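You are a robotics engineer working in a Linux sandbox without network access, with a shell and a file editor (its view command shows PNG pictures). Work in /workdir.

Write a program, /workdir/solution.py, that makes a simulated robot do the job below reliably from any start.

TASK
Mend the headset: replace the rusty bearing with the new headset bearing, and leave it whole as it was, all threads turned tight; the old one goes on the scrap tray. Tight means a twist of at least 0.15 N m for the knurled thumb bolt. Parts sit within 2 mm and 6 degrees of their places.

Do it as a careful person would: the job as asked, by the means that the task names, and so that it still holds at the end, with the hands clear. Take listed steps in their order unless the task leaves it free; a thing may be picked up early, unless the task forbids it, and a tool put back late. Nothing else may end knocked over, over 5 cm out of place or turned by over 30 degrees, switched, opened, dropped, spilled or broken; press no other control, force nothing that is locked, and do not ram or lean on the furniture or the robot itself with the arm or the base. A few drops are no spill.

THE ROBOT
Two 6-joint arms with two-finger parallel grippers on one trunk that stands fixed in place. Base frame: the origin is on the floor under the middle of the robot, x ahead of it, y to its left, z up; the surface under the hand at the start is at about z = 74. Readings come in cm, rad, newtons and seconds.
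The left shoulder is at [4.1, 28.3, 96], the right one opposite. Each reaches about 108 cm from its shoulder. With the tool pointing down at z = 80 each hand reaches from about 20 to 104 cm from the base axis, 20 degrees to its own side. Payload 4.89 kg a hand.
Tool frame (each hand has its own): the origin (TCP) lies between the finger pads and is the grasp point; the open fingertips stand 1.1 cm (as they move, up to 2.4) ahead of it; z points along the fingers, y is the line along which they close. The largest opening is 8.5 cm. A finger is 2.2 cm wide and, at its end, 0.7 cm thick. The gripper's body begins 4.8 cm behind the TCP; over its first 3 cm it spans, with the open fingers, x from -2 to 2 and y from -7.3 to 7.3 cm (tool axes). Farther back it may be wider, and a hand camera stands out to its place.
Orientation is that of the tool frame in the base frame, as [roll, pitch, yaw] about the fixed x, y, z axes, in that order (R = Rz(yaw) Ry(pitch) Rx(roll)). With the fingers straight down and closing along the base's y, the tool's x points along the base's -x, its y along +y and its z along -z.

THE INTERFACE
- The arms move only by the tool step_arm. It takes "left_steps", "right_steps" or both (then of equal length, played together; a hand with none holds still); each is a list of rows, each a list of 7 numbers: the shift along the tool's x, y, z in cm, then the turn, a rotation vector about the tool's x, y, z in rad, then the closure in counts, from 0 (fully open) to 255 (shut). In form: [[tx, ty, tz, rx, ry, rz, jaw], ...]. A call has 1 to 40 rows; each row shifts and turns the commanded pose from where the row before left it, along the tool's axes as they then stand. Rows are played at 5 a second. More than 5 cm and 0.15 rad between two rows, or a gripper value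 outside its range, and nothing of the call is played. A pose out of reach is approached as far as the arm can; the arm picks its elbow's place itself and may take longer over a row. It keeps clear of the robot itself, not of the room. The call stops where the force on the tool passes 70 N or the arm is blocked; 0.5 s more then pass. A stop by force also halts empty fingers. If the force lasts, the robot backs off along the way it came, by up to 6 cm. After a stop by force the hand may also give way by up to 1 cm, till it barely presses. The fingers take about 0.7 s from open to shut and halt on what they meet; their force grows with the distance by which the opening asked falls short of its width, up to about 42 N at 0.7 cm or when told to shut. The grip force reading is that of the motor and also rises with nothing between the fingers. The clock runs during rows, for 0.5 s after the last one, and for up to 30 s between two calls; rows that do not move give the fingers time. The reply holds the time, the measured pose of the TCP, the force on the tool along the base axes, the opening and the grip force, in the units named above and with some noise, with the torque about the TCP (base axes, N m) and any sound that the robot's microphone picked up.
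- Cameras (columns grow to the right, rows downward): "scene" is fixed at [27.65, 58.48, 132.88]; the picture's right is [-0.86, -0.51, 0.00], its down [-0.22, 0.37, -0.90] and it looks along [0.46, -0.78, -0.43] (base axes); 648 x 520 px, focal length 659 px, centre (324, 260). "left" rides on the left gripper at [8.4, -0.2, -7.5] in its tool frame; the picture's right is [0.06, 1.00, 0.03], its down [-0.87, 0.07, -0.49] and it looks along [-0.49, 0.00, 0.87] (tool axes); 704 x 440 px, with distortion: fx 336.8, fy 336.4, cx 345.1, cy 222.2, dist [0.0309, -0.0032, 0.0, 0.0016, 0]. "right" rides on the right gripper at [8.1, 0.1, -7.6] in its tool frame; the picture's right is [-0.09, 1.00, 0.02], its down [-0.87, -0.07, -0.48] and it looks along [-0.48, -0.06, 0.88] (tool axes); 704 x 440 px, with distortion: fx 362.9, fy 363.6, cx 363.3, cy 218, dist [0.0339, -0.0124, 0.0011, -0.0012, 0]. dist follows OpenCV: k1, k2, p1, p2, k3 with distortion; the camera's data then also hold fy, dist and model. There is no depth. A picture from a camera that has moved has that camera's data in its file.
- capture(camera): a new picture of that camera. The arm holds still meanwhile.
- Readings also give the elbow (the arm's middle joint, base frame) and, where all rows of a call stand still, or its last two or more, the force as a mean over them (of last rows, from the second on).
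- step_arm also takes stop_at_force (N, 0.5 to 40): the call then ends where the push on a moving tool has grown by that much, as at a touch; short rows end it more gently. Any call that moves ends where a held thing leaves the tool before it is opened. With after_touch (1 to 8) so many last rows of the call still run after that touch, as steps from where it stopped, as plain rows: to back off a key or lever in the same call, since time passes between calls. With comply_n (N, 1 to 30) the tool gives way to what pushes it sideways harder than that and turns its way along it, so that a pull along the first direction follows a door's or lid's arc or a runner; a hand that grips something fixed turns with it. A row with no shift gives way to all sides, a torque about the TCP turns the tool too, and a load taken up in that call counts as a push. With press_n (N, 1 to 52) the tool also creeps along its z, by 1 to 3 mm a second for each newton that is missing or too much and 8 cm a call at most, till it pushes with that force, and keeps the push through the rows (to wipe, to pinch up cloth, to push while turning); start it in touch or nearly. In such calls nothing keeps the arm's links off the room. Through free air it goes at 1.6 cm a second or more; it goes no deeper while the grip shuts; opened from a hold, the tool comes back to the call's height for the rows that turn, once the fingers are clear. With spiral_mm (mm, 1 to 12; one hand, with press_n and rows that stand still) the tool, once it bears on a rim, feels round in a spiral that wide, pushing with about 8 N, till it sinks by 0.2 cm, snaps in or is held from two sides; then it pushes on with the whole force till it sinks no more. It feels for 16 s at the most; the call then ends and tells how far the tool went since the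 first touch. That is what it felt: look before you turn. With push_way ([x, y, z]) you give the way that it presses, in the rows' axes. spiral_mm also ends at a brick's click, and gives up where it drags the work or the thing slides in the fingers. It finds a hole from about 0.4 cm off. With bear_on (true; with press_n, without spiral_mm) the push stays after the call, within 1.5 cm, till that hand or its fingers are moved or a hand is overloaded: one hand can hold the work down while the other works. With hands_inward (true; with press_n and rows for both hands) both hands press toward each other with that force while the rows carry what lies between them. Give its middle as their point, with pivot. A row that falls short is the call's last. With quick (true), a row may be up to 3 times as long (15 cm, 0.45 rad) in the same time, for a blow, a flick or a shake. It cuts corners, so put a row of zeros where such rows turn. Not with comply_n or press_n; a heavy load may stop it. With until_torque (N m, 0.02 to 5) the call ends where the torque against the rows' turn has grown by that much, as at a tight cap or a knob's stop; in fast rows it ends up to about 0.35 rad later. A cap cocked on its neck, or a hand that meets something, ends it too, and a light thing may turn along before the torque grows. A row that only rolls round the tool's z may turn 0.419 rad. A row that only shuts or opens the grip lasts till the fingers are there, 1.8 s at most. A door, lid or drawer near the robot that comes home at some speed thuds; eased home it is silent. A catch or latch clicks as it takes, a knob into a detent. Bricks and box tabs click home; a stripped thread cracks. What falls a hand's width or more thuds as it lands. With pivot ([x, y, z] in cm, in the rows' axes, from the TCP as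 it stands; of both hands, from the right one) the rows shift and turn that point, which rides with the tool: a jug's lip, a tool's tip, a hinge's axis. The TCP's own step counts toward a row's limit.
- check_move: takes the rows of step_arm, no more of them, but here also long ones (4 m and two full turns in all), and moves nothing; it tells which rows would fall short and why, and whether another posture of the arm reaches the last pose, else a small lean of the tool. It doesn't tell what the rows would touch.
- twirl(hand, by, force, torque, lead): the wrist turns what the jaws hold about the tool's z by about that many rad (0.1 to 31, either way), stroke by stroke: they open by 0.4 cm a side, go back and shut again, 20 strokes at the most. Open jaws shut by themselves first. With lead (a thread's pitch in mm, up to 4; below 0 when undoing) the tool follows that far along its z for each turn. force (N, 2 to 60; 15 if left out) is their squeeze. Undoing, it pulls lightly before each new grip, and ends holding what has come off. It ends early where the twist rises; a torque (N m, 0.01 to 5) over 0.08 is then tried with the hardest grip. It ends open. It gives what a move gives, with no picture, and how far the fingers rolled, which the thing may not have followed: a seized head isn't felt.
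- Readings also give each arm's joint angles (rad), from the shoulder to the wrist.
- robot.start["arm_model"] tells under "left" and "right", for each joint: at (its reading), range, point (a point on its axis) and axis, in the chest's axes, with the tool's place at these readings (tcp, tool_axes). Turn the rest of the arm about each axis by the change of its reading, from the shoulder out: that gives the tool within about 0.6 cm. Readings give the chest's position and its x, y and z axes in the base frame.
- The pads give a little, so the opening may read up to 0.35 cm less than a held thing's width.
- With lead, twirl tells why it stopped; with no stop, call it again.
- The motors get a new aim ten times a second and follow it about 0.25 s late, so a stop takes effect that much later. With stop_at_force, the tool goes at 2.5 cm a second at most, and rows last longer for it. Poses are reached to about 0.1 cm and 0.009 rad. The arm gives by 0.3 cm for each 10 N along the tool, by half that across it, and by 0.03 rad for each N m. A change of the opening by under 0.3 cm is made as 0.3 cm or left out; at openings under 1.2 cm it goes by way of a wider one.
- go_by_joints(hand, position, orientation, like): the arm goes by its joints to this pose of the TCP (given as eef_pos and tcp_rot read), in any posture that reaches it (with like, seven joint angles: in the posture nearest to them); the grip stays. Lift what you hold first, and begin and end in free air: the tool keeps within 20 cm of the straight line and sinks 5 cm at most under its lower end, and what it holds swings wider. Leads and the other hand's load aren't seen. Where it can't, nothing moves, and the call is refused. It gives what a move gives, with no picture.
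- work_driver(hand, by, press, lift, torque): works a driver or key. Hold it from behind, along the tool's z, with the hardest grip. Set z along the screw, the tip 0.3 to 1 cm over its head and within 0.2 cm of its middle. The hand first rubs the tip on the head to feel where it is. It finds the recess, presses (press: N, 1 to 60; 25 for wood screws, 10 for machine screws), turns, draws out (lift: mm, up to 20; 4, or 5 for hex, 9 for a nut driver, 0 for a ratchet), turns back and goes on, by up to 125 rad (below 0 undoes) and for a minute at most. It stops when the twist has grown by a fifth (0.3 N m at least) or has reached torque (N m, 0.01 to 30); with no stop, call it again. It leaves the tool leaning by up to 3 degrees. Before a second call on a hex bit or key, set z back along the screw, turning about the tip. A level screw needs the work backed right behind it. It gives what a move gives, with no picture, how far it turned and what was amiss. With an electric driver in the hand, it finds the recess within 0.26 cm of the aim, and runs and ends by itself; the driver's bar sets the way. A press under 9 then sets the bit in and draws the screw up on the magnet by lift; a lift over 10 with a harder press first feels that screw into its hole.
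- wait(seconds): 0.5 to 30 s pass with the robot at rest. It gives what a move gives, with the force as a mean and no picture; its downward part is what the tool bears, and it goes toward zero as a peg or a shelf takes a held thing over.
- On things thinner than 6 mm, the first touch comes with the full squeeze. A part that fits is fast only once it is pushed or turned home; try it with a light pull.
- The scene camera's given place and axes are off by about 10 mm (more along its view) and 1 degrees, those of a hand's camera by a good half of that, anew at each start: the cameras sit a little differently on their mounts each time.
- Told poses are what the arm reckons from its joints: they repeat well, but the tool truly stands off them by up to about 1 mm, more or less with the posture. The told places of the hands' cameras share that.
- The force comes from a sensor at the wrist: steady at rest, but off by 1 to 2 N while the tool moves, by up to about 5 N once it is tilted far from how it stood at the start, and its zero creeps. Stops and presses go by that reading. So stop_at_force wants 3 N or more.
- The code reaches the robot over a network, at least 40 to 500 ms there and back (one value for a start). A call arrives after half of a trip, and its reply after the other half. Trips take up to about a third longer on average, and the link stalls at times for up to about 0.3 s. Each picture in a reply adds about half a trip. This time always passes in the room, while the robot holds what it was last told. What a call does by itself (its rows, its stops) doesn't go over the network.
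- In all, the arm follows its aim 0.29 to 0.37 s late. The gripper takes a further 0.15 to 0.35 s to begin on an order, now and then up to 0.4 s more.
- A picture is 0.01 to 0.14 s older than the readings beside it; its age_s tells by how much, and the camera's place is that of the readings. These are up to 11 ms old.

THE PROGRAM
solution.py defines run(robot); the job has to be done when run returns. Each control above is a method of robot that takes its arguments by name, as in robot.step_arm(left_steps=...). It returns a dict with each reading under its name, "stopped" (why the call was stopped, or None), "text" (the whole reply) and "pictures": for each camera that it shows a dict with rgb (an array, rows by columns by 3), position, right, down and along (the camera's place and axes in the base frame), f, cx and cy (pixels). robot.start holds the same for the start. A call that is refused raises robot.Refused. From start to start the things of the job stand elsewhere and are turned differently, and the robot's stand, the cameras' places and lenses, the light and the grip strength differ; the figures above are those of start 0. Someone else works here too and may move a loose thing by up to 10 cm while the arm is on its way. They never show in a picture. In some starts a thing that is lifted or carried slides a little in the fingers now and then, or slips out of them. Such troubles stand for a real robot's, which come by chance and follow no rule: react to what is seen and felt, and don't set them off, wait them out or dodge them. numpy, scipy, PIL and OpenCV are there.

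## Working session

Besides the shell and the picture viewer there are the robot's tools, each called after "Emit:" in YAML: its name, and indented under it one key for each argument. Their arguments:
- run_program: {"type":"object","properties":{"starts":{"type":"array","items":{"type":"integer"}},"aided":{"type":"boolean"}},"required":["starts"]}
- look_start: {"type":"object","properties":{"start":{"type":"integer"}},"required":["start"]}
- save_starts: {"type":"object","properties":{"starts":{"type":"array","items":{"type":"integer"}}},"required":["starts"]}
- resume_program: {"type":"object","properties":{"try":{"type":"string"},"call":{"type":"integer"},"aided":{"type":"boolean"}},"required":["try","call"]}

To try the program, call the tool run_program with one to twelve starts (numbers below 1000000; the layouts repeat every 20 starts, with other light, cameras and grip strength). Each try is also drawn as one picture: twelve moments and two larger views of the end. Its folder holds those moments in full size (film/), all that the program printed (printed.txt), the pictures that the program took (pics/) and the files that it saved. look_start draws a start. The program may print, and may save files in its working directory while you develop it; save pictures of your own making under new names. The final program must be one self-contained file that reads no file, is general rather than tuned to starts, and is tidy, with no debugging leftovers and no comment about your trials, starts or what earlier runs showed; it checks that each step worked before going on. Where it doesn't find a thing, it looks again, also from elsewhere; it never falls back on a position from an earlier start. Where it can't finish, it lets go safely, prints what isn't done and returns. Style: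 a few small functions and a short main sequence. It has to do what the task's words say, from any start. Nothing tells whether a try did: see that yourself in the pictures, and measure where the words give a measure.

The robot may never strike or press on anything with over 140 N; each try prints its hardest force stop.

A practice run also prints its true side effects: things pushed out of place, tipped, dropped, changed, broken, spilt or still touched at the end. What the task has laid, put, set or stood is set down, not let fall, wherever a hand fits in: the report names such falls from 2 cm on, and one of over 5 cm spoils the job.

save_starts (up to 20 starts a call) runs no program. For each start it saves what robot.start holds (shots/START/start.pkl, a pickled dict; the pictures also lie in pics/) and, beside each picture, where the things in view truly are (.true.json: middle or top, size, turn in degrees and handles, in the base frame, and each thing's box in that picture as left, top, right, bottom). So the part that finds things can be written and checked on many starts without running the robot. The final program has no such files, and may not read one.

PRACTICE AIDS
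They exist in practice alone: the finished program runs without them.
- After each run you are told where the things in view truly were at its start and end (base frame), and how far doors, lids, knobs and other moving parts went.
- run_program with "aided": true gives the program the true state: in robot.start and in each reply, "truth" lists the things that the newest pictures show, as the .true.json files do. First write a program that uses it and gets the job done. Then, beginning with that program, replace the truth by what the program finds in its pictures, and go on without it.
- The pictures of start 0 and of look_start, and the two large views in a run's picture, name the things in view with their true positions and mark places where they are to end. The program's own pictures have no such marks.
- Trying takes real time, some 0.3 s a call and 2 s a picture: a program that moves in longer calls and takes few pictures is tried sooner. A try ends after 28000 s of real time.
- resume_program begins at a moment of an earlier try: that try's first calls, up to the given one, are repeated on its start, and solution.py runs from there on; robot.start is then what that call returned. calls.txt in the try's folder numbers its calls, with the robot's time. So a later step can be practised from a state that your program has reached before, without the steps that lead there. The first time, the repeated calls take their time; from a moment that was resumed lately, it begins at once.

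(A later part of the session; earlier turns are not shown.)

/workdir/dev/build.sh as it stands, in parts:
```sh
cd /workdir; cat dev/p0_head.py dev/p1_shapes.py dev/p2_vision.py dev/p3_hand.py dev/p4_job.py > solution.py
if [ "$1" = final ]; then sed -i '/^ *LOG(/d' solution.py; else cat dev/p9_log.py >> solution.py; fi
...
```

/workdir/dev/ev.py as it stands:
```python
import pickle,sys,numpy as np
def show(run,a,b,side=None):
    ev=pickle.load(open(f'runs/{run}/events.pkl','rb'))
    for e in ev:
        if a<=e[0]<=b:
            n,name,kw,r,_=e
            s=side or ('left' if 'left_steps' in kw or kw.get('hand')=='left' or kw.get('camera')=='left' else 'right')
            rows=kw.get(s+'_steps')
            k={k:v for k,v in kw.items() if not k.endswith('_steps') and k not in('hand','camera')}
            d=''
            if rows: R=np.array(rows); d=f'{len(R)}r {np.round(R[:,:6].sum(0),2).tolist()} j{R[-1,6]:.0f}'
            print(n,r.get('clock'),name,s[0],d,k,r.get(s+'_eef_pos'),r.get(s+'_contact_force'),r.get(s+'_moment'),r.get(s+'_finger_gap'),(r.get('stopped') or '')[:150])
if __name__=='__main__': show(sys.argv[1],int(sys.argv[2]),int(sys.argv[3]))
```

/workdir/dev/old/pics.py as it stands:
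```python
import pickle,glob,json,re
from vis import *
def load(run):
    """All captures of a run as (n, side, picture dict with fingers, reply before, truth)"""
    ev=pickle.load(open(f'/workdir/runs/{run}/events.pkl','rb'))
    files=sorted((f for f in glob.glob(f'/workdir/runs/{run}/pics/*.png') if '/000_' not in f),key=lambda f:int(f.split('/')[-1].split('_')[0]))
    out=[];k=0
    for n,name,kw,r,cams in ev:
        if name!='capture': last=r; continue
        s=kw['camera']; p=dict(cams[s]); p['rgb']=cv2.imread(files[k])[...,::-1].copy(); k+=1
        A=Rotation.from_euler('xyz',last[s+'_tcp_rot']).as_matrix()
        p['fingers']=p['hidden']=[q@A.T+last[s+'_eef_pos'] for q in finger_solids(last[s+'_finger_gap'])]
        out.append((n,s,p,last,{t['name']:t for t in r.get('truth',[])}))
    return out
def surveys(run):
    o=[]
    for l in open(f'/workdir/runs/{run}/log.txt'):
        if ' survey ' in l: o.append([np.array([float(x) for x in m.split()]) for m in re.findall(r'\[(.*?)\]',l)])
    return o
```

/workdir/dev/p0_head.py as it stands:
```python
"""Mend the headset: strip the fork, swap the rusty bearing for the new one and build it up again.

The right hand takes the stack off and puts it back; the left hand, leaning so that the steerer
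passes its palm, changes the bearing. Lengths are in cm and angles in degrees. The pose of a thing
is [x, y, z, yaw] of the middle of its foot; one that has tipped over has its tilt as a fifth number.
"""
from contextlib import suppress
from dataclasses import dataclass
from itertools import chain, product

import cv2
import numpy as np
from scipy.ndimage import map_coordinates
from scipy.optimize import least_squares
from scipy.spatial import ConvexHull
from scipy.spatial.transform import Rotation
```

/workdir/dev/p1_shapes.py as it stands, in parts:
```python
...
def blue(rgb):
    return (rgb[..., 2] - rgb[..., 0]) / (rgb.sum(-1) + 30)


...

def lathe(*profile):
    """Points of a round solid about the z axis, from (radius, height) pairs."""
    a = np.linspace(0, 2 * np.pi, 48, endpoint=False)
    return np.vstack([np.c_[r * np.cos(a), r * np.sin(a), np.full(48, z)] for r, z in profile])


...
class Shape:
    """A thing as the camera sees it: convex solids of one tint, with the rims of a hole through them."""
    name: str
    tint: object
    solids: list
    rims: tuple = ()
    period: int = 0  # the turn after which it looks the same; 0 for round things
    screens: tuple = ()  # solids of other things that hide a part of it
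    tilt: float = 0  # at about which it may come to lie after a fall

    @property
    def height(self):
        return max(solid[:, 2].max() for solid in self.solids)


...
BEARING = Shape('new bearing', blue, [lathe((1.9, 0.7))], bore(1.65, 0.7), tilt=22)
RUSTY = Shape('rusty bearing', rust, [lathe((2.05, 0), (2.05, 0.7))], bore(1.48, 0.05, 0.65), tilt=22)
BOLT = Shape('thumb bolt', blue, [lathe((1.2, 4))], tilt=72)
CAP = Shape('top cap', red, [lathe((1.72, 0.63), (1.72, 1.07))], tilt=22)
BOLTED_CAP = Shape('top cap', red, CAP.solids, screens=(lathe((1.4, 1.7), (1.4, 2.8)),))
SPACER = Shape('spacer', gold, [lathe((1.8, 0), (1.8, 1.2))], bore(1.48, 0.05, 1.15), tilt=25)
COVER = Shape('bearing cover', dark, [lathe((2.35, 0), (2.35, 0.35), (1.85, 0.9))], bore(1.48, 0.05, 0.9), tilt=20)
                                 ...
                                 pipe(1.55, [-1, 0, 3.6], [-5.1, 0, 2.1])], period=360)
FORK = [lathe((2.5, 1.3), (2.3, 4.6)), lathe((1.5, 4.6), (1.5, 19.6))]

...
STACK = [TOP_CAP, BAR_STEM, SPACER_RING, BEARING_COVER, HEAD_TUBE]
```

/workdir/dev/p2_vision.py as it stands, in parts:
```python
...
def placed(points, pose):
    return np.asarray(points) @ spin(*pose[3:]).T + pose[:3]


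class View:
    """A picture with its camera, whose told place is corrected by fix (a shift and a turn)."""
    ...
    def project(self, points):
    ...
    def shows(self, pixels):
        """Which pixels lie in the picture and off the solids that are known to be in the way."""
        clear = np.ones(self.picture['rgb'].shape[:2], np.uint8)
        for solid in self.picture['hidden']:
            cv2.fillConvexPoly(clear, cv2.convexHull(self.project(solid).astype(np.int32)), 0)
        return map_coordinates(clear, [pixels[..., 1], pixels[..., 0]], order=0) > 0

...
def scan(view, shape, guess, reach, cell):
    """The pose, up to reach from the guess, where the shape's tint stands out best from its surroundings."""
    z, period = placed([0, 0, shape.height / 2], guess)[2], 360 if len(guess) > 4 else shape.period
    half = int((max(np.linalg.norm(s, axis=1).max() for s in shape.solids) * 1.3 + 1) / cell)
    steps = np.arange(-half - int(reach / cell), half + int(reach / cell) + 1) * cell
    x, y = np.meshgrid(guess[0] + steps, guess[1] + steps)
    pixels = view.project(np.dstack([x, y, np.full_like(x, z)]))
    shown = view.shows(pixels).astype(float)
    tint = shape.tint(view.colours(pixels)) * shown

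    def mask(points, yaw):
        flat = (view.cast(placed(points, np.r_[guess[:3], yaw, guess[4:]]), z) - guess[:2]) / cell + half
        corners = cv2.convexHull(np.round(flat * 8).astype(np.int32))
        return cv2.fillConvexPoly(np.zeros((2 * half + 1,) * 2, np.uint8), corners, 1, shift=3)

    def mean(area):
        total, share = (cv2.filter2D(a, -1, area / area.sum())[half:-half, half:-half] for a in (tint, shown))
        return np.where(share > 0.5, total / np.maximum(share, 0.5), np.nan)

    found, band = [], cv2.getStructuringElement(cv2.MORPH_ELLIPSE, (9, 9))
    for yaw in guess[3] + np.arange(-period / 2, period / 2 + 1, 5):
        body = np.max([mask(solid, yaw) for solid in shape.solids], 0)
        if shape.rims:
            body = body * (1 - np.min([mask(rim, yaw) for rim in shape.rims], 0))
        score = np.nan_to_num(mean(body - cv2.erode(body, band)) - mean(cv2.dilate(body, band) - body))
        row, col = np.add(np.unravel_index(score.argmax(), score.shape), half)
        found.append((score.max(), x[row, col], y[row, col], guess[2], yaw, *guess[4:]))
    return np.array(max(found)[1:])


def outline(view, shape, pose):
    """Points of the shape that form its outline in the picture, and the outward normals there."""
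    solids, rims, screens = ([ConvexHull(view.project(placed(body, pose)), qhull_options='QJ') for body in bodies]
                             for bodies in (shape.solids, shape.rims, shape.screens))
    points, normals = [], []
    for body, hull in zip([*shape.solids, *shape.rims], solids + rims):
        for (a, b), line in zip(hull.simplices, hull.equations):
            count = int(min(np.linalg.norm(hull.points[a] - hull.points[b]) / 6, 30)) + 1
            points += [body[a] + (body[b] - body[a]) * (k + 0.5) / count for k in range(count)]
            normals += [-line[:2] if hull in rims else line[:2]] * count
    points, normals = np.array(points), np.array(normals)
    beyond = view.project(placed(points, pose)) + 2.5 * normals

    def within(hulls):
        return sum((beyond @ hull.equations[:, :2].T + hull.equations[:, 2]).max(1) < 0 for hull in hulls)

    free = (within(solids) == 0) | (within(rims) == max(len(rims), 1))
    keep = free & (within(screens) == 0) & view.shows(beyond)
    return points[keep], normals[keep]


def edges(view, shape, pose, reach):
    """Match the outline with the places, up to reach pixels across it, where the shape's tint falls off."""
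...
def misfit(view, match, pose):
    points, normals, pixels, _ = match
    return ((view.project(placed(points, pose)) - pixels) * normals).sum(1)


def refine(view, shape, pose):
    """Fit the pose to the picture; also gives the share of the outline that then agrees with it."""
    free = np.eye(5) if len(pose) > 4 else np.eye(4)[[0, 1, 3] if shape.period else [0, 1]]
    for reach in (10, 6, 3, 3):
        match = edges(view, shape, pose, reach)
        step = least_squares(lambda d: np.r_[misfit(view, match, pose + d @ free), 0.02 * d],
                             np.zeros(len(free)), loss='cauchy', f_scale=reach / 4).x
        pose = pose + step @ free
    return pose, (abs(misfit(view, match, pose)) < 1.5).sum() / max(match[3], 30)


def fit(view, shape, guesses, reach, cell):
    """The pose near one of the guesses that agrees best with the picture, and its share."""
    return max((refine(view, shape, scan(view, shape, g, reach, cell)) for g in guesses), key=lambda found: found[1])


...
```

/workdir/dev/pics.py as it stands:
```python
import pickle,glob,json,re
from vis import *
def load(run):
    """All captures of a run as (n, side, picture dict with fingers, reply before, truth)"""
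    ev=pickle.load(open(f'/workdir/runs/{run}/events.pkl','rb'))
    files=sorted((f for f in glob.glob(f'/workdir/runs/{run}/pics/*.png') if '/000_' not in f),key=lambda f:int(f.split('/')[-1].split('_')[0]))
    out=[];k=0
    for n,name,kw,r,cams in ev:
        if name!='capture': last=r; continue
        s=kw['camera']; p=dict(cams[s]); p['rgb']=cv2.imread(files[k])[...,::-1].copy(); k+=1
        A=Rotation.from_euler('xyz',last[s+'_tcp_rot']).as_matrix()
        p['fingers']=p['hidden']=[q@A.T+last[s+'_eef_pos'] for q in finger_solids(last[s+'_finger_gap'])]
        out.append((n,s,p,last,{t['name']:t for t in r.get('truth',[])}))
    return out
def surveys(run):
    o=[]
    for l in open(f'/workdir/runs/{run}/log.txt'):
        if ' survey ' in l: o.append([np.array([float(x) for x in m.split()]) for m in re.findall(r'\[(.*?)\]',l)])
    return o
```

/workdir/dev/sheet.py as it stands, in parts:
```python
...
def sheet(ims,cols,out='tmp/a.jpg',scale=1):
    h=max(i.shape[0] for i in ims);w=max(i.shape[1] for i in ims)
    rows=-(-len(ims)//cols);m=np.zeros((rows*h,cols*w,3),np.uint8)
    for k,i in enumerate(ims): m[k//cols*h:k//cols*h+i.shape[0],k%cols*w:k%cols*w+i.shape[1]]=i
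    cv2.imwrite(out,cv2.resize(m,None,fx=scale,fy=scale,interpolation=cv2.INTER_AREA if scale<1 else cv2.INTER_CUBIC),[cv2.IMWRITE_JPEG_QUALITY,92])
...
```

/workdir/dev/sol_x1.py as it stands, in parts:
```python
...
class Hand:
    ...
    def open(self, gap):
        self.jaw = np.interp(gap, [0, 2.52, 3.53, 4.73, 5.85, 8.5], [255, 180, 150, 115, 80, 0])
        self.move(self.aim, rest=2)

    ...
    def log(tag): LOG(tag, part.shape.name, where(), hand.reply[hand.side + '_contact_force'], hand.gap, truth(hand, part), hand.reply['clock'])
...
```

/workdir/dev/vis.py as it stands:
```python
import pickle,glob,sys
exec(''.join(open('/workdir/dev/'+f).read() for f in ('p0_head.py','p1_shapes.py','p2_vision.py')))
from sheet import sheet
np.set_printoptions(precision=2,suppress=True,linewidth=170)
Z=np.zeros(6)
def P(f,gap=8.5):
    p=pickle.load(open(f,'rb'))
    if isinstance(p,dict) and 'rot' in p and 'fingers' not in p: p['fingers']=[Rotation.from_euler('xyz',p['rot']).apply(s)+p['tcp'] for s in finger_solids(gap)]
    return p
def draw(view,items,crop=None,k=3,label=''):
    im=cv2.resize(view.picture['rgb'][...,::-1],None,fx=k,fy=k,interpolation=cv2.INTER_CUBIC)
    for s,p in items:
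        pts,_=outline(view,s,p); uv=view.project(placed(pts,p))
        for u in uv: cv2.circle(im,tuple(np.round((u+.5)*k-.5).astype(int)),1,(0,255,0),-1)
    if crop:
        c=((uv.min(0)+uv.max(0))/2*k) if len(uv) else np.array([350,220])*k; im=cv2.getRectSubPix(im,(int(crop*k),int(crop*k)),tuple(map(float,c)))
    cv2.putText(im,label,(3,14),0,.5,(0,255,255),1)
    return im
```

Emit:
run_program:
  starts: [100,102,104,106,107,108,113,115,116,118]
  aided: true

```text
start 100: the program ran to its end; ended at 847 s after 196 calls; force stops 0; side effects: top bolt on the floor; picture: runs/012_start100/film.png
truly, at the start (base frame, cm): headset bearing middle [82.9, 2.2, 75.9], turned 86.0 degrees; head tube middle [63.3, -5.4, 84.0], turned -105.0 degrees; bearing cover middle [62.9, -7.0, 88.9], turned -105.0 degrees; headset spacer middle [62.9, -7.1, 90.0], turned -105.0 degrees; handlebar stem middle [62.4, -9.1, 92.6], turned -105.0 degrees; top cap middle [62.9, -7.1, 94.5], turned -105.0 degrees; knurled thumb bolt middle [62.9, -7.0, 94.7], turned -105.0 degrees; scrap tray middle [95.1, 8.3, 74.8], turned -115.0 degrees; fork stand middle [62.9, -7.0, 84.5], turned -105.0 degrees
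truly, at the end (base frame, cm): headset bearing middle [82.9, 2.2, 75.9], turned 86.0 degrees; head tube middle [63.3, -5.4, 84.0], turned -105.0 degrees; bearing cover middle [62.9, -7.1, 88.9], turned -105.0 degrees; headset spacer middle [62.9, -7.1, 90.0], turned -105.0 degrees; handlebar stem middle [62.4, -9.1, 92.6], turned -105.0 degrees; top cap middle [62.9, -7.1, 94.5], turned -105.0 degrees; knurled thumb bolt middle [17.1, -32.2, 1.5], turned -138.0 degrees; scrap tray middle [95.1, 8.3, 74.8], turned -115.0 degrees
The headset is not mended: the thumb bolt was not found.

start 102: the program ran to its end; ended at 611 s after 164 calls; force stops 0; side effects: none; picture: runs/012_start102/film.png
truly, at the start (base frame, cm): headset bearing middle [80.9, 5.5, 76.0], turned 95.0 degrees; head tube middle [64.5, -8.1, 84.1], turned -91.0 degrees; bearing cover middle [64.5, -9.8, 89.0], turned -91.0 degrees; headset spacer middle [64.5, -9.8, 90.1], turned -91.0 degrees; handlebar stem middle [64.5, -12.0, 92.7], turned -91.0 degrees; top cap middle [64.5, -9.8, 94.6], turned -91.0 degrees; knurled thumb bolt middle [64.5, -9.8, 94.8], turned -91.0 degrees; scrap tray middle [96.4, 9.8, 74.9], turned -161.0 degrees
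truly, at the end (base frame, cm): headset bearing middle [80.9, 5.5, 76.0], turned 95.0 degrees; head tube middle [64.5, -8.1, 84.1], turned -91.0 degrees; bearing cover middle [64.5, -9.8, 89.0], turned -91.0 degrees; headset spacer middle [64.5, -9.8, 90.1], turned -91.0 degrees; handlebar stem middle [64.5, -12.0, 92.7], turned -91.0 degrees; top cap middle [64.5, -9.8, 94.6], turned -91.0 degrees; knurled thumb bolt middle [52.2, -20.5, 75.7], turned -125.0 degrees; scrap tray middle [96.4, 9.8, 74.9], turned -161.0 degrees
The headset is not mended: the thumb bolt was not gripped.

start 104: the program ran to its end; ended at 1112 s after 380 calls; force stops 0; side effects: none; picture: runs/012_start104/film.png
truly, at the start (base frame, cm): headset bearing middle [72.0, 3.9, 76.5], turned 88.0 degrees; head tube middle [51.2, -9.0, 84.6], turned -109.0 degrees; bearing cover middle [50.7, -10.6, 89.5], turned -109.0 degrees; headset spacer middle [50.7, -10.6, 90.6], turned -109.0 degrees; handlebar stem middle [50.0, -12.6, 93.2], turned -109.0 degrees; top cap middle [50.7, -10.6, 95.1], turned -109.0 degrees; knurled thumb bolt middle [50.7, -10.6, 95.3], turned -109.0 degrees; scrap tray middle [85.4, 4.8, 75.4], turned -132.0 degrees; fork stand middle [50.7, -10.6, 85.1], turned -109.0 degrees; headset leaflet middle [83.2, -41.4, 87.4], turned -83.0 degrees; headset board middle [49.5, -8.0, 76.2], turned -96.0 degrees
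truly, at the end (base frame, cm): headset bearing middle [72.0, 3.9, 76.5], turned 88.0 degrees; head tube middle [37.9, -23.2, 79.8], turned -109.0 degrees; headset spacer middle [38.1, -0.6, 75.9], turned -113.0 degrees; handlebar stem middle [36.6, -11.0, 77.3], turned -108.0 degrees; top cap middle [46.9, -25.5, 75.9], turned -108.0 degrees; knurled thumb bolt middle [55.9, -24.8, 77.8], turned 72.0 degrees; rusty bearing middle [85.7, 4.2, 74.9], turned -29.0 degrees; scrap tray middle [85.4, 4.8, 75.4], turned -132.0 degrees; yellow cycling jersey middle [56.0, -66.5, 77.6], its own corners (two of the hem, then the upper outer ends) [[58.3, -72.6, 74.3], [53.7, -67.4, 74.3], [57.4, -55.9, 74.3], [60.0, -64.2, 74.2]], the middle of its top edge [58.2, -65.0, 81.8], 17% lying open
The headset is not mended: the rusty bearing is not on the scrap tray.

start 106: the program ran to its end; ended at 1821 s after 628 calls; force stops 0; side effects: none; picture: runs/012_start106/film.png
truly, at the start (base frame, cm): headset bearing middle [79.0, -1.5, 75.9], turned 93.0 degrees; head tube middle [60.8, -8.9, 84.0], turned -92.0 degrees; bearing cover middle [60.8, -10.6, 88.9], turned -92.0 degrees; headset spacer middle [60.8, -10.6, 90.0], turned -92.0 degrees; handlebar stem middle [60.7, -12.7, 92.6], turned -92.0 degrees; top cap middle [60.8, -10.6, 94.5], turned -92.0 degrees; knurled thumb bolt middle [60.8, -10.6, 94.7], turned -92.0 degrees; scrap tray middle [91.6, 12.5, 74.8], turned -124.0 degrees; fork stand middle [60.8, -10.6, 84.5], turned -92.0 degrees
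truly, at the end (base frame, cm): headset bearing middle [60.8, -10.6, 79.7], turned 93.0 degrees; head tube middle [60.8, -8.9, 84.0], turned -93.0 degrees; bearing cover middle [60.8, -10.6, 88.9], turned -93.0 degrees; headset spacer middle [60.8, -10.6, 90.0], turned -93.0 degrees; handlebar stem middle [60.6, -12.7, 92.6], turned -94.0 degrees; top cap middle [60.8, -10.6, 94.5], turned -94.0 degrees; knurled thumb bolt middle [60.8, -10.6, 94.7], turned -93.0 degrees; rusty bearing middle [91.7, 12.4, 74.3], turned -89.0 degrees; scrap tray middle [91.6, 12.5, 74.8], turned -124.0 degrees
The headset is mended.

start 107: the program ran to its end; ended at 858 s after 256 calls; force stops 0; side effects: none; picture: runs/012_start107/film.png
truly, at the start (base frame, cm): headset bearing middle [76.4, -1.6, 76.6], turned 90.0 degrees; head tube middle [58.9, -8.6, 84.7], turned -64.0 degrees; bearing cover middle [59.6, -10.1, 89.6], turned -64.0 degrees; headset spacer middle [59.6, -10.1, 90.7], turned -64.0 degrees; handlebar stem middle [60.6, -12.0, 93.3], turned -64.0 degrees; top cap middle [59.6, -10.1, 95.2], turned -64.0 degrees; knurled thumb bolt middle [59.6, -10.1, 95.4], turned -64.0 degrees; scrap tray middle [91.0, 6.7, 75.6], turned -42.0 degrees
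truly, at the end (base frame, cm): headset bearing middle [76.4, -1.6, 76.6], turned 90.0 degrees; head tube middle [58.9, -8.6, 84.7], turned -64.0 degrees; bearing cover middle [17.0, -9.8, 5.0], turned -116.0 degrees; headset spacer middle [43.7, -9.3, 76.1], turned -70.0 degrees; handlebar stem middle [46.3, -19.6, 77.5], turned -64.0 degrees; top cap middle [59.3, -30.8, 76.0], turned -64.0 degrees; knurled thumb bolt middle [67.8, -27.5, 78.0], turned 116.0 degrees; scrap tray middle [91.0, 6.7, 75.6], turned -42.0 degrees
The headset is not mended: the bearing cover was not gripped.

start 108: the program ran to its end; ended at 1239 s after 443 calls; force stops 0; side effects: none; picture: runs/012_start108/film.png
truly, at the start (base frame, cm): headset bearing middle [76.8, 8.1, 76.8], turned 91.0 degrees; head tube middle [60.7, -3.2, 84.9], turned -97.0 degrees; bearing cover middle [60.5, -4.8, 89.8], turned -97.0 degrees; headset spacer middle [60.5, -4.8, 90.8], turned -97.0 degrees; handlebar stem middle [60.2, -6.9, 93.4], turned -97.0 degrees; top cap middle [60.5, -4.8, 95.4], turned -97.0 degrees; knurled thumb bolt middle [60.5, -4.8, 95.5], turned -97.0 degrees; scrap tray middle [89.2, 10.6, 75.7], turned 165.0 degrees; fork stand middle [60.5, -4.8, 85.4], turned -97.0 degrees; headset board middle [56.4, -3.8, 76.5], turned -78.0 degrees
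truly, at the end (base frame, cm): headset bearing middle [60.6, -4.8, 80.6], turned 91.0 degrees; head tube middle [60.8, -3.1, 84.9], turned -98.0 degrees; bearing cover middle [60.5, -4.8, 89.8], turned -98.0 degrees; headset spacer middle [60.5, -4.8, 90.8], turned -28.0 degrees; handlebar stem middle [60.3, -7.0, 93.4], turned -97.0 degrees; top cap middle [60.5, -4.8, 95.4], turned -99.0 degrees; knurled thumb bolt middle [60.5, -4.8, 95.5], turned -120.0 degrees; rusty bearing middle [89.0, 10.7, 75.2], turned -97.0 degrees; scrap tray middle [89.2, 10.6, 75.7], turned 165.0 degrees; yellow cycling jersey middle [64.6, -63.1, 77.9], its own corners (two of the hem, then the upper outer ends) [[67.2, -69.0, 74.6], [62.4, -64.1, 74.5], [65.5, -52.5, 74.6], [68.5, -60.6, 74.5]], the middle of its top edge [66.8, -61.4, 82.1], 17% lying open
The headset is mended.

start 113: the program ran to its end; ended at 1209 s after 349 calls; force stops 0; side effects: none; picture: runs/012_start113/film.png
truly, at the start (base frame, cm): headset bearing middle [79.7, 6.4, 77.3], turned 94.0 degrees; head tube middle [62.8, -4.9, 85.3], turned -106.0 degrees; bearing cover middle [62.3, -6.4, 90.3], turned -106.0 degrees; headset spacer middle [62.3, -6.4, 91.3], turned -106.0 degrees; handlebar stem middle [61.7, -8.5, 93.9], turned -106.0 degrees; top cap middle [62.3, -6.5, 95.9], turned -106.0 degrees; knurled thumb bolt middle [62.3, -6.4, 96.0], turned -106.0 degrees; scrap tray middle [91.6, 11.9, 76.2], turned 135.0 degrees; fork stand middle [62.3, -6.4, 85.9], turned -106.0 degrees
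truly, at the end (base frame, cm): headset bearing middle [79.7, 6.4, 77.3], turned 94.0 degrees; head tube middle [62.8, -4.9, 85.3], turned -106.0 degrees; bearing cover middle [48.0, 6.2, 76.5], turned 39.0 degrees; headset spacer middle [47.7, -1.3, 76.7], turned -106.0 degrees; handlebar stem middle [47.5, -11.9, 78.1], turned -106.0 degrees; top cap middle [59.6, -24.8, 76.6], turned -107.0 degrees; knurled thumb bolt middle [68.5, -23.0, 78.6], turned 75.0 degrees; scrap tray middle [91.6, 11.9, 76.2], turned 135.0 degrees
The headset is not mended: the bearing cover has to be stood upright first.

start 115: the program ran to its end; ended at 785 s after 275 calls; force stops 0; side effects: rusty bearing was dropped, not set down; picture: runs/012_start115/film.png
truly, at the start (base frame, cm): headset bearing middle [77.3, 13.1, 76.8], turned 94.0 degrees; head tube middle [61.8, 1.9, 84.9], turned -84.0 degrees; bearing cover middle [61.9, 0.2, 89.8], turned -84.0 degrees; headset spacer middle [61.9, 0.2, 90.8], turned -84.0 degrees; handlebar stem middle [62.1, -1.9, 93.4], turned -84.0 degrees; top cap middle [61.9, 0.2, 95.4], turned -84.0 degrees; knurled thumb bolt middle [61.9, 0.2, 95.5], turned -84.0 degrees; scrap tray middle [92.8, 16.3, 75.7], turned 171.0 degrees; fork stand middle [61.9, 0.2, 85.4], turned -84.0 degrees; headset board middle [57.8, -2.7, 76.5], turned -74.0 degrees
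truly, at the end (base frame, cm): headset bearing middle [77.3, 13.1, 76.8], turned 94.0 degrees; head tube middle [52.2, -21.0, 80.1], turned -85.0 degrees; bearing cover middle [42.9, 7.5, 76.1], turned -79.0 degrees; headset spacer middle [44.5, 0.3, 76.2], turned -84.0 degrees; handlebar stem middle [46.9, -10.1, 77.6], turned -84.0 degrees; top cap middle [61.6, -19.9, 76.2], turned -85.0 degrees; knurled thumb bolt middle [69.8, -16.0, 78.1], turned 101.0 degrees; rusty bearing middle [73.5, 6.9, 74.8], turned -29.0 degrees; scrap tray middle [92.8, 16.3, 75.7], turned 171.0 degrees; yellow cycling jersey middle [69.1, -58.7, 77.9], its own corners (two of the hem, then the upper outer ends) [[72.1, -64.4, 74.5], [67.0, -59.8, 74.5], [69.4, -48.0, 74.5], [72.9, -55.9, 74.5]], the middle of its top edge [71.2, -56.9, 82.1], 17% lying open
The headset is not mended: the rusty bearing is not on the scrap tray.

start 116: the program ran to its end; ended at 305 s after 58 calls; force stops 0; side effects: none; picture: runs/012_start116/film.png
truly, at the start (base frame, cm): headset bearing middle [86.6, 8.1, 76.7], turned 92.0 degrees; head tube middle [68.3, -5.9, 84.8], turned -103.0 degrees; bearing cover middle [67.9, -7.5, 89.7], turned -103.0 degrees; headset spacer middle [67.9, -7.5, 90.8], turned -103.0 degrees; handlebar stem middle [67.5, -9.6, 93.4], turned -103.0 degrees; top cap middle [67.9, -7.5, 95.3], turned -103.0 degrees; knurled thumb bolt middle [67.9, -7.5, 95.5], turned -103.0 degrees; scrap tray middle [99.7, 7.6, 75.7], turned 125.0 degrees; fork stand middle [67.9, -7.5, 85.4], turned -103.0 degrees
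truly, at the end (base frame, cm): headset bearing middle [86.6, 8.1, 76.7], turned 92.0 degrees; head tube middle [68.3, -5.9, 84.8], turned -103.0 degrees; bearing cover middle [67.9, -7.5, 89.7], turned -103.0 degrees; headset spacer middle [67.9, -7.5, 90.8], turned -103.0 degrees; handlebar stem middle [67.5, -9.6, 93.4], turned -103.0 degrees; top cap middle [67.9, -7.5, 95.3], turned -103.0 degrees; knurled thumb bolt middle [67.9, -7.5, 96.0], turned 170.0 degrees; scrap tray middle [99.7, 7.6, 75.7], turned 125.0 degrees
The headset is not mended: the thumb bolt slipped out of the hand.

start 118: the program ran to its end; ended at 1300 s after 318 calls; force stops 0; side effects: short stem on the floor; picture: runs/012_start118/film.png
truly, at the start (base frame, cm): headset bearing middle [79.2, 7.6, 76.6], turned 85.0 degrees; head tube middle [59.0, -4.3, 84.7], turned -88.0 degrees; bearing cover middle [59.0, -6.0, 89.6], turned -88.0 degrees; headset spacer middle [59.0, -6.0, 90.6], turned -88.0 degrees; handlebar stem middle [59.1, -8.1, 93.2], turned -88.0 degrees; top cap middle [59.0, -6.0, 95.2], turned -88.0 degrees; knurled thumb bolt middle [59.0, -6.0, 95.3], turned -88.0 degrees; scrap tray middle [76.8, 24.6, 75.5], turned -95.0 degrees; fork stand middle [59.0, -6.0, 85.2], turned -88.0 degrees
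truly, at the end (base frame, cm): headset bearing middle [79.2, 7.6, 76.6], turned 85.0 degrees; head tube middle [59.0, -4.3, 84.7], turned -88.0 degrees; bearing cover middle [59.0, -6.0, 89.6], turned -88.0 degrees; headset spacer middle [59.0, -6.0, 90.7], turned -88.0 degrees; handlebar stem middle [49.4, -91.3, 2.2], turned 146.0 degrees; top cap middle [55.3, -22.3, 76.0], turned -86.0 degrees; knurled thumb bolt middle [63.9, -20.8, 77.9], turned -88.0 degrees; scrap tray middle [76.8, 24.6, 75.5], turned -95.0 degrees; yellow cycling jersey middle [66.2, -63.4, 77.7], its own corners (two of the hem, then the upper outer ends) [[68.7, -69.4, 74.4], [63.9, -64.4, 74.3], [67.2, -52.9, 74.4], [70.1, -61.0, 74.3]], the middle of its top edge [68.3, -61.9, 81.9], 17% lying open
The headset is not mended: the stem was not found.
```

```bash
cd /workdir; for d in runs/012_*; do echo "== ${d: -3}"; grep "DROP\|TROUBLE\|NEED" $d/log.txt | grep -v "slipped" | awk '{k=$0; sub(/^[0-9]+ (TROUBLE|NEED) /,"",k); sub(/ T\[.*/,"",k); if (k!=last) print; last=k}' | cut -c1-120 | head -12; done
```

```text
== 100
57 DROP thumb bolt [  5.15 -12.23  27.55] T[17.1,-32.2,1.6] y-139 t180
68 NEED the way down is not free
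83 NEED the thumb bolt was not found
93 NEED the way down is not free
104 NEED the thumb bolt was not found
114 NEED the way down is not free
129 NEED the thumb bolt was not found
139 NEED the way down is not free
150 NEED the thumb bolt was not found
160 NEED the way down is not free
171 NEED the thumb bolt was not found
181 NEED the way down is not free
== 102
58 DROP thumb bolt [  6.05 -14.1   21.81] T[52.2,-20.5,75.7] y-125 t71
69 NEED the way down is not free
77 NEED the thumb bolt is out of reach
81 NEED the way down is not free
97 NEED the thumb bolt is out of reach
101 NEED the way down is not free
122 NEED the thumb bolt was not gripped
== 104
107 DROP spacer [-0.01 -0.   25.  ] T[50.7,-10.6,90.6] y-109 t0
202 DROP rusty bearing [18.45  8.44 24.98] T[62.3,-5.9,75.7] y-109 t0
223 NEED the rusty bearing was not gripped
251 NEED the way down is not free
271 NEED the rusty bearing was not found
275 NEED the way down is not free
294 NEED the rusty bearing was not found
298 NEED the way down is not free
324 NEED the rusty bearing was not found
328 NEED the way down is not free
350 NEED the rusty bearing was not found
354 NEED the way down is not free
== 106
77 DROP top cap [ -1.4  -20.69   9.69] T[60.6,-30.9,75.3] y-94 t0
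179 DROP rusty bearing [-0.61  0.28 20.62] T[60.8,-10.6,79.7] y-89 t0
190 NEED the way down is not free
246 NEED the rusty bearing was not found
250 NEED the way down is not free
275 NEED the rusty bearing was not found
279 NEED the way down is not free
304 NEED the rusty bearing was not found
308 NEED the way down is not free
335 NEED the rusty bearing was not found
340 NEED the way down is not free
367 NEED the rusty bearing was not found
== 107
124 DROP bearing cover [-8.39  4.09 24.84] T[17.0,-9.8,5.0] y-116 t0
146 NEED the way down is not free
149 NEED the bearing cover was not found
170 NEED the way down is not free
176 NEED the bearing cover was not found
198 NEED the way down is not free
204 NEED the bearing cover was not found
221 NEED the bearing cover is out of reach
236 NEED the bearing cover was not gripped
== 108
58 DROP thumb bolt [  7.05 -13.08  20.43] T[67.7,-17.8,78.1] y57 t0
86 DROP top cap [ -1.54 -16.41   6.57] T[60.8,-21.1,76.2] y-99 t0
135 DROP spacer [-13.79   3.79  24.93] T[51.5,-2.3,76.2] y-103 t0
223 NEED the way down is not free
== 113
124 DROP bearing cover [-9.58  8.47 24.8 ] T[58.0,2.8,77.4] y-71 t154
185 NEED the bearing cover was not found
245 NEED the bearing cover has to be stood upright first
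== 115
109 DROP spacer [-17.53  -0.04   5.91] T[44.5,0.3,76.2] y-84 t0
177 DROP rusty bearing [17.73 10.06 25.07] T[73.5,6.9,74.8] y-29 t0
190 NEED the way down is not free
198 NEED the fingers do not get round the rusty bearing
== 116
== 118
77 DROP top cap [ -4.14 -16.37   6.48] T[55.3,-22.3,76.0] y-86 t0
107 DROP stem [-12.21  -0.71  26.07] T[49.4,-91.3,2.2] y146 t90
141 NEED the stem was not found
```

```bash
cd /workdir && tail -5 runs/012_start116/log.txt | cut -c1-200; python3 dev/ev.py 012_start116 51 54 | cut -c1-330; echo; awk '$1>=202 && $1<=251' runs/012_start104/log.txt | cut -c1-130; python3 dev/ev.py 012_start104 249 251 | cut -c1-200; tail -12 runs/012_start104/log.txt | cut -c1-130
```

```text
34 survey [ 0.05 -0.45  0.2  -0.5  -0.24 -0.03] [  67.91   -7.54   75.45 -102.75] 0.78
41 twirl None -14.15 6 T[67.9,-7.5,95.7] y-11 t0
46 twirl None -12.57 5 T[67.9,-7.5,95.9] y-11 t0
51 twirl it has come off its thread and is still held -9.43 4 T[68.0,-7.5,96.5] y169 t1
52 hold thumb bolt [-0.01 -0.04  5.16] 2.53
51 290.9 twirl r  {'by': -25, 'force': 30, 'lead': -1.0} [67.91, -7.46, 99.7] [0.1, -0.5, -0.3] [0.09, 0.03, 0.01] 2.53 it has come off its thread and is still held
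52 292.3 step_arm r 3r [0.0, 0.0, 0.0, 0.0, 0.0, 0.0] j255 {} [67.91, -7.46, 99.69] [0.0, -0.9, -0.3] [0.14, 0.01, 0.0] 2.53 
53 293.8 step_arm r 13r [0.01, 0.03, -2.5, 0.0, 0.0, 0.0] j255 {'stop_at_force': 18} [67.91, -7.44, 100.63] [0.0, -0.5, 0.4] [0.09, 0.0, 0.0] 0.0 stopped in row 6 (right hand): the held thing left the tool; the commanded pose is now the measured one
54 295.2 step_arm l 3r [0.0, 0.0, 0.0, 0.0, 0.0, 0.0] j75 {} [41.98, 29.94, 112.12] [-0.4, -0.4, -0.4] [0.06, -0.06, 0.0] 6.08 

202 DROP rusty bearing [18.45  8.44 24.98] T[62.3,-5.9,75.7] y-109 t0
206 see 24 scrap tray [  85.55    4.24   74.12 -134.4 ] 0.73 T[85.4,4.8,75.4] y-132 t0
209 see 2.50 rusty bearing [  69.69   -0.42   75.32 -108.55] 0.01 T[62.3,-5.9,75.7] y-109 t0
209 see 2.50 rusty bearing [  67.35   -0.89   76.6  -108.55] 0.03 T[62.3,-5.9,75.7] y-109 t0
209 see 2.50 rusty bearing [66.66  0.03 77.65 35.35 18.96] 0.01 T[62.3,-5.9,75.7] y-109 t0
212 see 24 rusty bearing [  62.17   -5.96   75.32 -108.55] 0.67 T[62.3,-5.9,75.7] y-109 t0
215 see 2.50 rusty bearing [  62.28   -5.94   75.32 -108.55] 0.93 T[62.3,-5.9,75.7] y-109 t0
222 grip rusty bearing -75 39 [0.02 0.12 0.4 ]
223 hold rusty bearing [1.27 0.06 2.78] 0.00
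223 NEED the rusty bearing was not gripped
227 see 24 scrap tray [  85.75    4.25   74.12 -133.05] 0.78 T[85.4,4.8,75.4] y-132 t0
230 see 2.50 rusty bearing [  61.39   -5.18   75.32 -108.55] 0.92 T[61.4,-5.1,75.7] y-89 t0
237 grip rusty bearing -75 39 [0.04 0.04 0.15]
238 hold rusty bearing [ 1.1  -0.01  2.7 ] 4.03
244 down rusty bearing 0 [-0.1  -0.02  0.01] T[85.7,4.2,74.9] y-29 t0
250 see 24 scrap tray [  85.6     4.29   74.12 -134.41] 0.79 T[85.4,4.8,75.4] y-132 t0
251 NEED the way down is not free
249 708.9 step_arm l 9r [13.25, -21.29, -8.31, -0.09, 0.68, -0.25] j82 {} [60.7, -5.7, 104.39] [0.7, 0.1, -0.3] [0.02, 0.1, 0.01] 5.83 
250 None capture l  {} None None None None 
251 712.4 step_arm l 9r [-19.54, 18.59, 3.55, 0.0, -0.0, 0.0] j82 {} [84.72, 3.95, 100.84] [0.5, -0.1, 0.2] [0.02, 0.08, 0.05] 5.83 
367 see 2.50 rusty bearing [  80.27    4.08   77.78 -213.67   27.47] 0.37 T[85.7,4.2,74.9] y-29 t0
370 see 24 rusty bearing [85.71  4.17 74.52  0.  ] 0.87 T[85.7,4.2,74.9] y-29 t0
371 NEED the way down is not free
371 see 24 rusty bearing [86.05  4.4  74.12  0.  ] 0.88 T[85.7,4.2,74.9] y-29 t0
372 NEED the way down is not free
372 see 24 rusty bearing [ 94.45   9.99  63.88 199.24  39.02] 0.72 T[85.7,4.2,74.9] y-29 t0
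373 NEED the way down is not free
375 see 24 rusty bearing [88.83  5.65 74.52  0.  ] 0.35 T[85.7,4.2,74.9] y-29 t0
375 see 24 rusty bearing [89.17  5.76 74.12  0.  ] 0.37 T[85.7,4.2,74.9] y-29 t0
375 see 24 rusty bearing [ 102.12    2.89   64.03 -121.95   17.17] 0.57 T[85.7,4.2,74.9] y-29 t0
376 NEED the way down is not free
376 NEED the rusty bearing was not found
```

```bash
cd /workdir && python3 dev/ev.py 012_start104 371 372 | cut -c1-200; python3 - <<'E'
import pickle,glob,numpy as np
ev=pickle.load(open('runs/012_start104/events.pkl','rb'))
t=ev[371][3]['text']; print([l for l in t.split('\n') if not l.startswith(('right','chest'))])
from scipy.spatial.transform import Rotation
for d in sorted(glob.glob('runs/012_*')):
    ev={e[0]:e for e in pickle.load(open(d+'/events.pkl','rb'))}
    o=[]
    for l in open(d+'/log.txt'):
        if 'NEED the way down' in l or 'NEED' in l and 'out of reach' in l:
            e=ev[int(l.split()[0])]; s='left' if 'left_steps' in e[2] else 'right'
            o.append(f"{e[0]}{s[0]} {e[3][s+'_eef_pos']} j{e[3][s+'_joint angles'][-1]} {(e[3]['stopped'] or '')[28:50]}")
    print(d[-3:],*o[:3],sep=' | ')
E
```

```text
371 1087.2 step_arm l 11r [-12.8, 30.84, 3.51, -0.0, 0.0, 0.0] j82 {} [84.05, 2.65, 100.98] [-0.2, -0.3, 0.0] [0.09, -0.05, 0.03] 5.83 
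372 1088.4 step_arm l 2r [-1.2, 2.37, 0.16, -0.0, 0.01, 0.0] j82 {} [84.55, 3.3, 100.83] [0.3, 0.2, -0.6] [0.01, 0.03, 0.03] 5.83 
['clock: 1088.4', 'left_eef_pos: [84.55, 3.3, 100.83]', 'left_tcp_rot: [-3.14, 0.005, 2.758]', 'left_contact_force: [0.3, 0.2, -0.6]', 'left_moment: [0.01, 0.03, 0.03]', 'left_finger_gap: 5.83', 'left_grasp_force: 0.0', 'left_joint angles: [0.304, 1.194, 0.0, 0.03, 1.229, 1.567, -0.08]', 'left_elbow: [43.49, 29.5, 111.61]', 'left hand out of reach, approached as far as the arm can: row 1 (row 1: joint 3 at its end (1 is at the shoulder); short by 1.9 cm and 0.017 rad)', "left joints allow a turn about the tool's z of: [2.967, -3.142]"]
100 | 68r [81.96, 1.12, 101.27] j-0.951  | 71r [81.89, 1.03, 101.37] j-0.944  | 74r [81.29, 1.95, 101.47] j-0.939 
102 | 69r [80.72, 3.55, 100.45] j-1.162  | 77r [80.82, 2.84, 100.2] j-1.152  | 81r [78.58, 7.27, 100.31] j-1.11 
104 | 251l [84.72, 3.95, 100.84] j-0.087  | 256l [84.89, 4.65, 101.27] j-0.096  | 259l [84.58, 3.81, 100.8] j-0.086 
106 | 190l [65.02, -22.62, 100.57] j0.293  | 193l [68.98, -18.08, 102.02] j0.223  | 198l [60.26, -25.53, 102.96] j0.354 
107 | 146r [70.57, -25.95, 82.06] j-2.726 ): the force on the to | 170r [70.18, -26.04, 82.05] j-2.721 ): the force on the to | 198r [70.22, -25.97, 82.1] j-2.723 ): the force on the to
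108 | 223l [87.11, 9.8, 101.28] j-0.161  | 226l [87.16, 9.91, 101.31] j-0.162  | 227l [87.29, 10.07, 101.27] j-0.162 
113
115 | 190l [87.18, 11.35, 102.47] j-0.18 
116
118
```

```bash
cd /workdir && awk '$1>=58 && $1<=122' runs/012_start102/log.txt | grep -v NEED | cut -c1-90 | sed 's/thumb bolt//' | awk '{printf "%s\n",$0}' | grep -v " 0\.[0-3][0-9] T" | head -24; cat > dev/t2.py <<'E'
from pics import *
run='012_start102'
caps=load(run); fix,stand=surveys(run)[0]
ims=[]
for n,s,p,last,T in caps:
    if n>58 and 'knurled thumb bolt' in T:
        v=View(p,fix); c=np.array(T['knurled thumb bolt']['centre']); u=v.project(c)
        if 20<u[0]<684 and 20<u[1]<420 and v.shows(u[None])[0]:
            d=np.linalg.norm(c-v.place); w=int(2600/d)
            im=cv2.resize(cv2.getRectSubPix(p['rgb'][...,::-1].copy(),(w,w),tuple(map(float,u))),(240,240),interpolation=cv2.INTER_CUBIC)
            cv2.putText(im,f'{n} {d:.0f}',(3,14),0,.5,(0,0,255),1); ims.append(im)
sheet(ims[:10],5)
E
python3 dev/t2.py
```

```text
58 DROP  [  6.05 -14.1   21.81] T[52.2,-20.5,75.7] y-125 t71
59 TROUBLE the  slipped out of the hand T[52.2,-20.5,75.7] y-125 t71
62 follow [-0.    0.01  0.   -0.1 ] 0.93
68 see 24  [ 70.14  -5.76  74.7  -90.99] 0.40 T[52.2,-20.5,75.7] y-125 t71
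68 see 24  [ 70.27  -5.07  73.5  -90.99] 0.40 T[52.2,-20.5,75.7] y-125 t71
68 see 24  [  84.9     2.89   72.68 -242.71   85.36] 0.75 T[52.2,-20.5,75.7] y-1
71 see 24  [ 70.65 -15.89  74.7  -90.99] 0.40 T[52.2,-20.5,75.7] y-125 t71
71 see 24  [ 70.52 -15.87  73.5  -90.99] 0.40 T[52.2,-20.5,75.7] y-125 t71
71 see 24  [  81.4    -1.59   77.65 -261.8    77.2 ] 0.79 T[52.2,-20.5,75.7] y-1
74 see 2.50  [  80.61    6.18   70.97 -274.16   64.81] 0.77 T[52.2,-20.5,75.7] y
77 TROUBLE the  is out of reach T[52.2,-20.5,75.7] y-125 t71
80 follow [-0.03 -0.01  0.   -0.1 ] 0.92
83 see 24  [  76.65    6.72   71.15 -362.59   56.83] 0.79 T[52.2,-20.5,75.7] y-1
84 see 24  [  70.45   -4.53   73.5  -274.16] 0.40 T[52.2,-20.5,75.7] y-125 t71
84 see 24  [  83.59    0.46   76.08 -243.28   91.24] 0.77 T[52.2,-20.5,75.7] y-1
87 see 24  [  84.74    2.25   72.65 -222.37   62.05] 0.77 T[52.2,-20.5,75.7] y-1
88 see 24  [  86.42    4.8    73.87 -187.45   74.55] 0.75 T[52.2,-20.5,75.7] y-1
91 see 24  [  72.78    1.65   80.58 -352.47   76.16] 0.65 T[52.2,-20.5,75.7] y-1
94 see 2.50  [  76.23    7.37   69.07 -348.96   64.36] 0.83 T[52.2,-20.5,75.7] y
97 TROUBLE the  is out of reach T[52.2,-20.5,75.7] y-125 t71
100 follow [-0.  -0.   0.  -0.1] 0.93
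103 see 24  [  87.06    4.61   69.52 -214.15   71.  ] 0.81 T[52.2,-20.5,75.7] y-
104 see 24  [  70.24   -5.18   75.98 -348.96] 0.44 T[52.2,-20.5,75.7] y-125 t71
104 see 24  [  84.09    1.65   72.97 -233.4    60.84] 0.75 T[52.2,-20.5,75.7] y-
```

View /workdir/tmp/a.jpg

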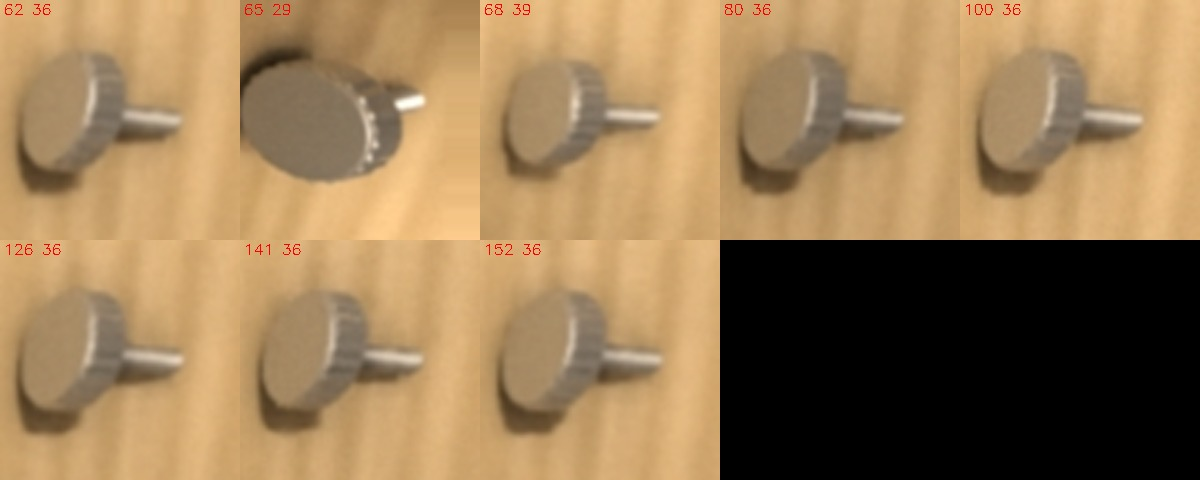

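```bash
cd /workdir && cat > dev/edit.py <<'E'
def sub(f,a,b):
    s=open(f).read(); assert s.count(a)==1,(f,a,s.count(a)); open(f,'w').write(s.replace(a,b))
def between(f,a,b,new):
    s=open(f).read(); i=s.index(a); j=s.index(b,i); open(f,'w').write(s[:i]+new+s[j:])
H,S,V,M,J=['/workdir/dev/'+f for f in('p0_head.py','p1_shapes.py','p2_vision.py','p3_hand.py','p4_job.py')]
E
cd dev && python3 - <<'E'
from edit import *
import re
sub(S,"    tilt: float = 0  # at about which it may come to lie after a fall\n","")
s=open(S).read(); open(S,'w').write(re.sub(r', tilt=\d+','',s))
sub(S,'''def lathe(''','''def grey(rgb):
    return -abs(blue(rgb) + 0.03)


def lathe(''')
sub(S,"CAP = Shape('top cap', red, [","LYING_BOLT = Shape('thumb bolt', grey, [lathe((1.25, 3), (1.25, 4)), lathe((0.28, 0), (0.28, 3))])\nCAP = Shape('top cap', red, [")
sub(S,"FORK = [","# What may tip over in a fall: how it then looks, and about what tilt it has.\nFALLEN = {BOLT: (LYING_BOLT, 71), **{ring: (ring, 22) for ring in (BEARING, RUSTY, CAP, SPACER, COVER)}}\nFORK = [")
sub(V,'''    """The pose, up to reach from the guess, where''','''    """The few poses, up to reach from the guess, where''')
between(V,"    found, band =","def outline",'''    scores, band = [], cv2.getStructuringElement(cv2.MORPH_ELLIPSE, (9, 9))
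    yaws = guess[3] + np.arange(-period / 2, period / 2 + 1, 5)
    for yaw in yaws:
        body = np.max([mask(solid, yaw) for solid in shape.solids], 0)
        if shape.rims:
            body = body * (1 - np.min([mask(rim, yaw) for rim in shape.rims], 0))
        scores.append(np.nan_to_num(mean(body - cv2.erode(body, band)) - mean(cv2.dilate(body, band) - body)))
    scores, x, y = np.array(scores), x[half:-half, half:-half], y[half:-half, half:-half]
    for _ in range(1 + int(reach / 6)):
        turn, row, col = np.unravel_index(scores.argmax(), scores.shape)
        scores[:, np.hypot(x - x[row, col], y - y[row, col]) < 3] = 0
        yield np.r_[x[row, col], y[row, col], guess[2], yaws[turn], guess[4:]]


''')
sub(V,'''    for reach in (10, 6, 3, 3):
        match = edges(view, shape, pose, reach)
        step = least_squares(lambda d: np.r_[misfit(view, match, pose + d @ free), 0.02 * d],
                             np.zeros(len(free)), loss='cauchy', f_scale=reach / 4).x
''','''    most = free @ [3, 3, 0.2, 30, 6][:len(pose)]
    for reach in (10, 6, 3, 3):
        match = edges(view, shape, pose, reach)
        step = least_squares(lambda d: np.r_[misfit(view, match, pose + d @ free), 0.02 * d],
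                             0 * most, bounds=(-most, most), loss='cauchy', f_scale=reach / 4).x
''')
sub(V,'''    return max((refine(view, shape, scan(view, shape, g, reach, cell)) for g in guesses), key=lambda found: found[1])
''','''    return max((refine(view, shape, pose) for guess in guesses for pose in scan(view, shape, guess, reach, cell)),
               key=lambda found: found[1])
''')
E
cat > t2.py <<'E'
from pics import *
import time
run='012_start102'
caps=load(run); fix,stand=surveys(run)[0]
ims=[]
for n,s,p,last,T in caps:
    if n in (62,65,68):
        p['hidden']=p['hidden']+[placed(q,stand) for q in FORK]+[placed(np.vstack([q,q*[1,1,0]]),stand+[0,0,P_.seat,0]) for P_ in STACK for q in P_.shape.solids]
        v=View(p,fix); c=np.array(T['knurled thumb bolt']['centre'])
        for reach,cell in ((24,.15),(2.5,.1)):
            t=time.time()
            gs=[np.r_[c[0]+(12 if reach>5 else 0),c[1],stand[2]+f+.5,0,71] for f in(-1.2,0,1.28)]
            pose,share=fit(v,LYING_BOLT,gs,reach,cell)
            print(n,pose,round(share,2),placed([0,0,2],pose)-c,round(time.time()-t,1))
            ims.append(draw(v,[(LYING_BOLT,pose)],70,3))
sheet(ims,6)
E
cd .. && python3 dev/t2.py
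```

```text
62 [  61.66   -4.41   76.   -160.33   47.  ] 0.59 [ 8.08 15.59  1.66] 12.5
62 [ 50.41 -20.69  74.47   0.55  64.25] 0.75 [ 0.01 -0.18 -0.36] 2.5
65 [ 62.16 -16.8   75.2  172.89  72.97] 0.47 [8.06 3.94 0.09] 14.3
65 [ 50.67 -20.53  75.11  -7.95  69.04] 0.81 [ 0.32 -0.29  0.13] 2.5
68 [ 50.25 -20.66  74.36  -0.13  65.62] 0.71 [-0.13 -0.17 -0.52] 12.8
68 [ 50.32 -20.64  74.5   -0.77  65.43] 0.72 [-0.06 -0.16 -0.37] 2.5
```

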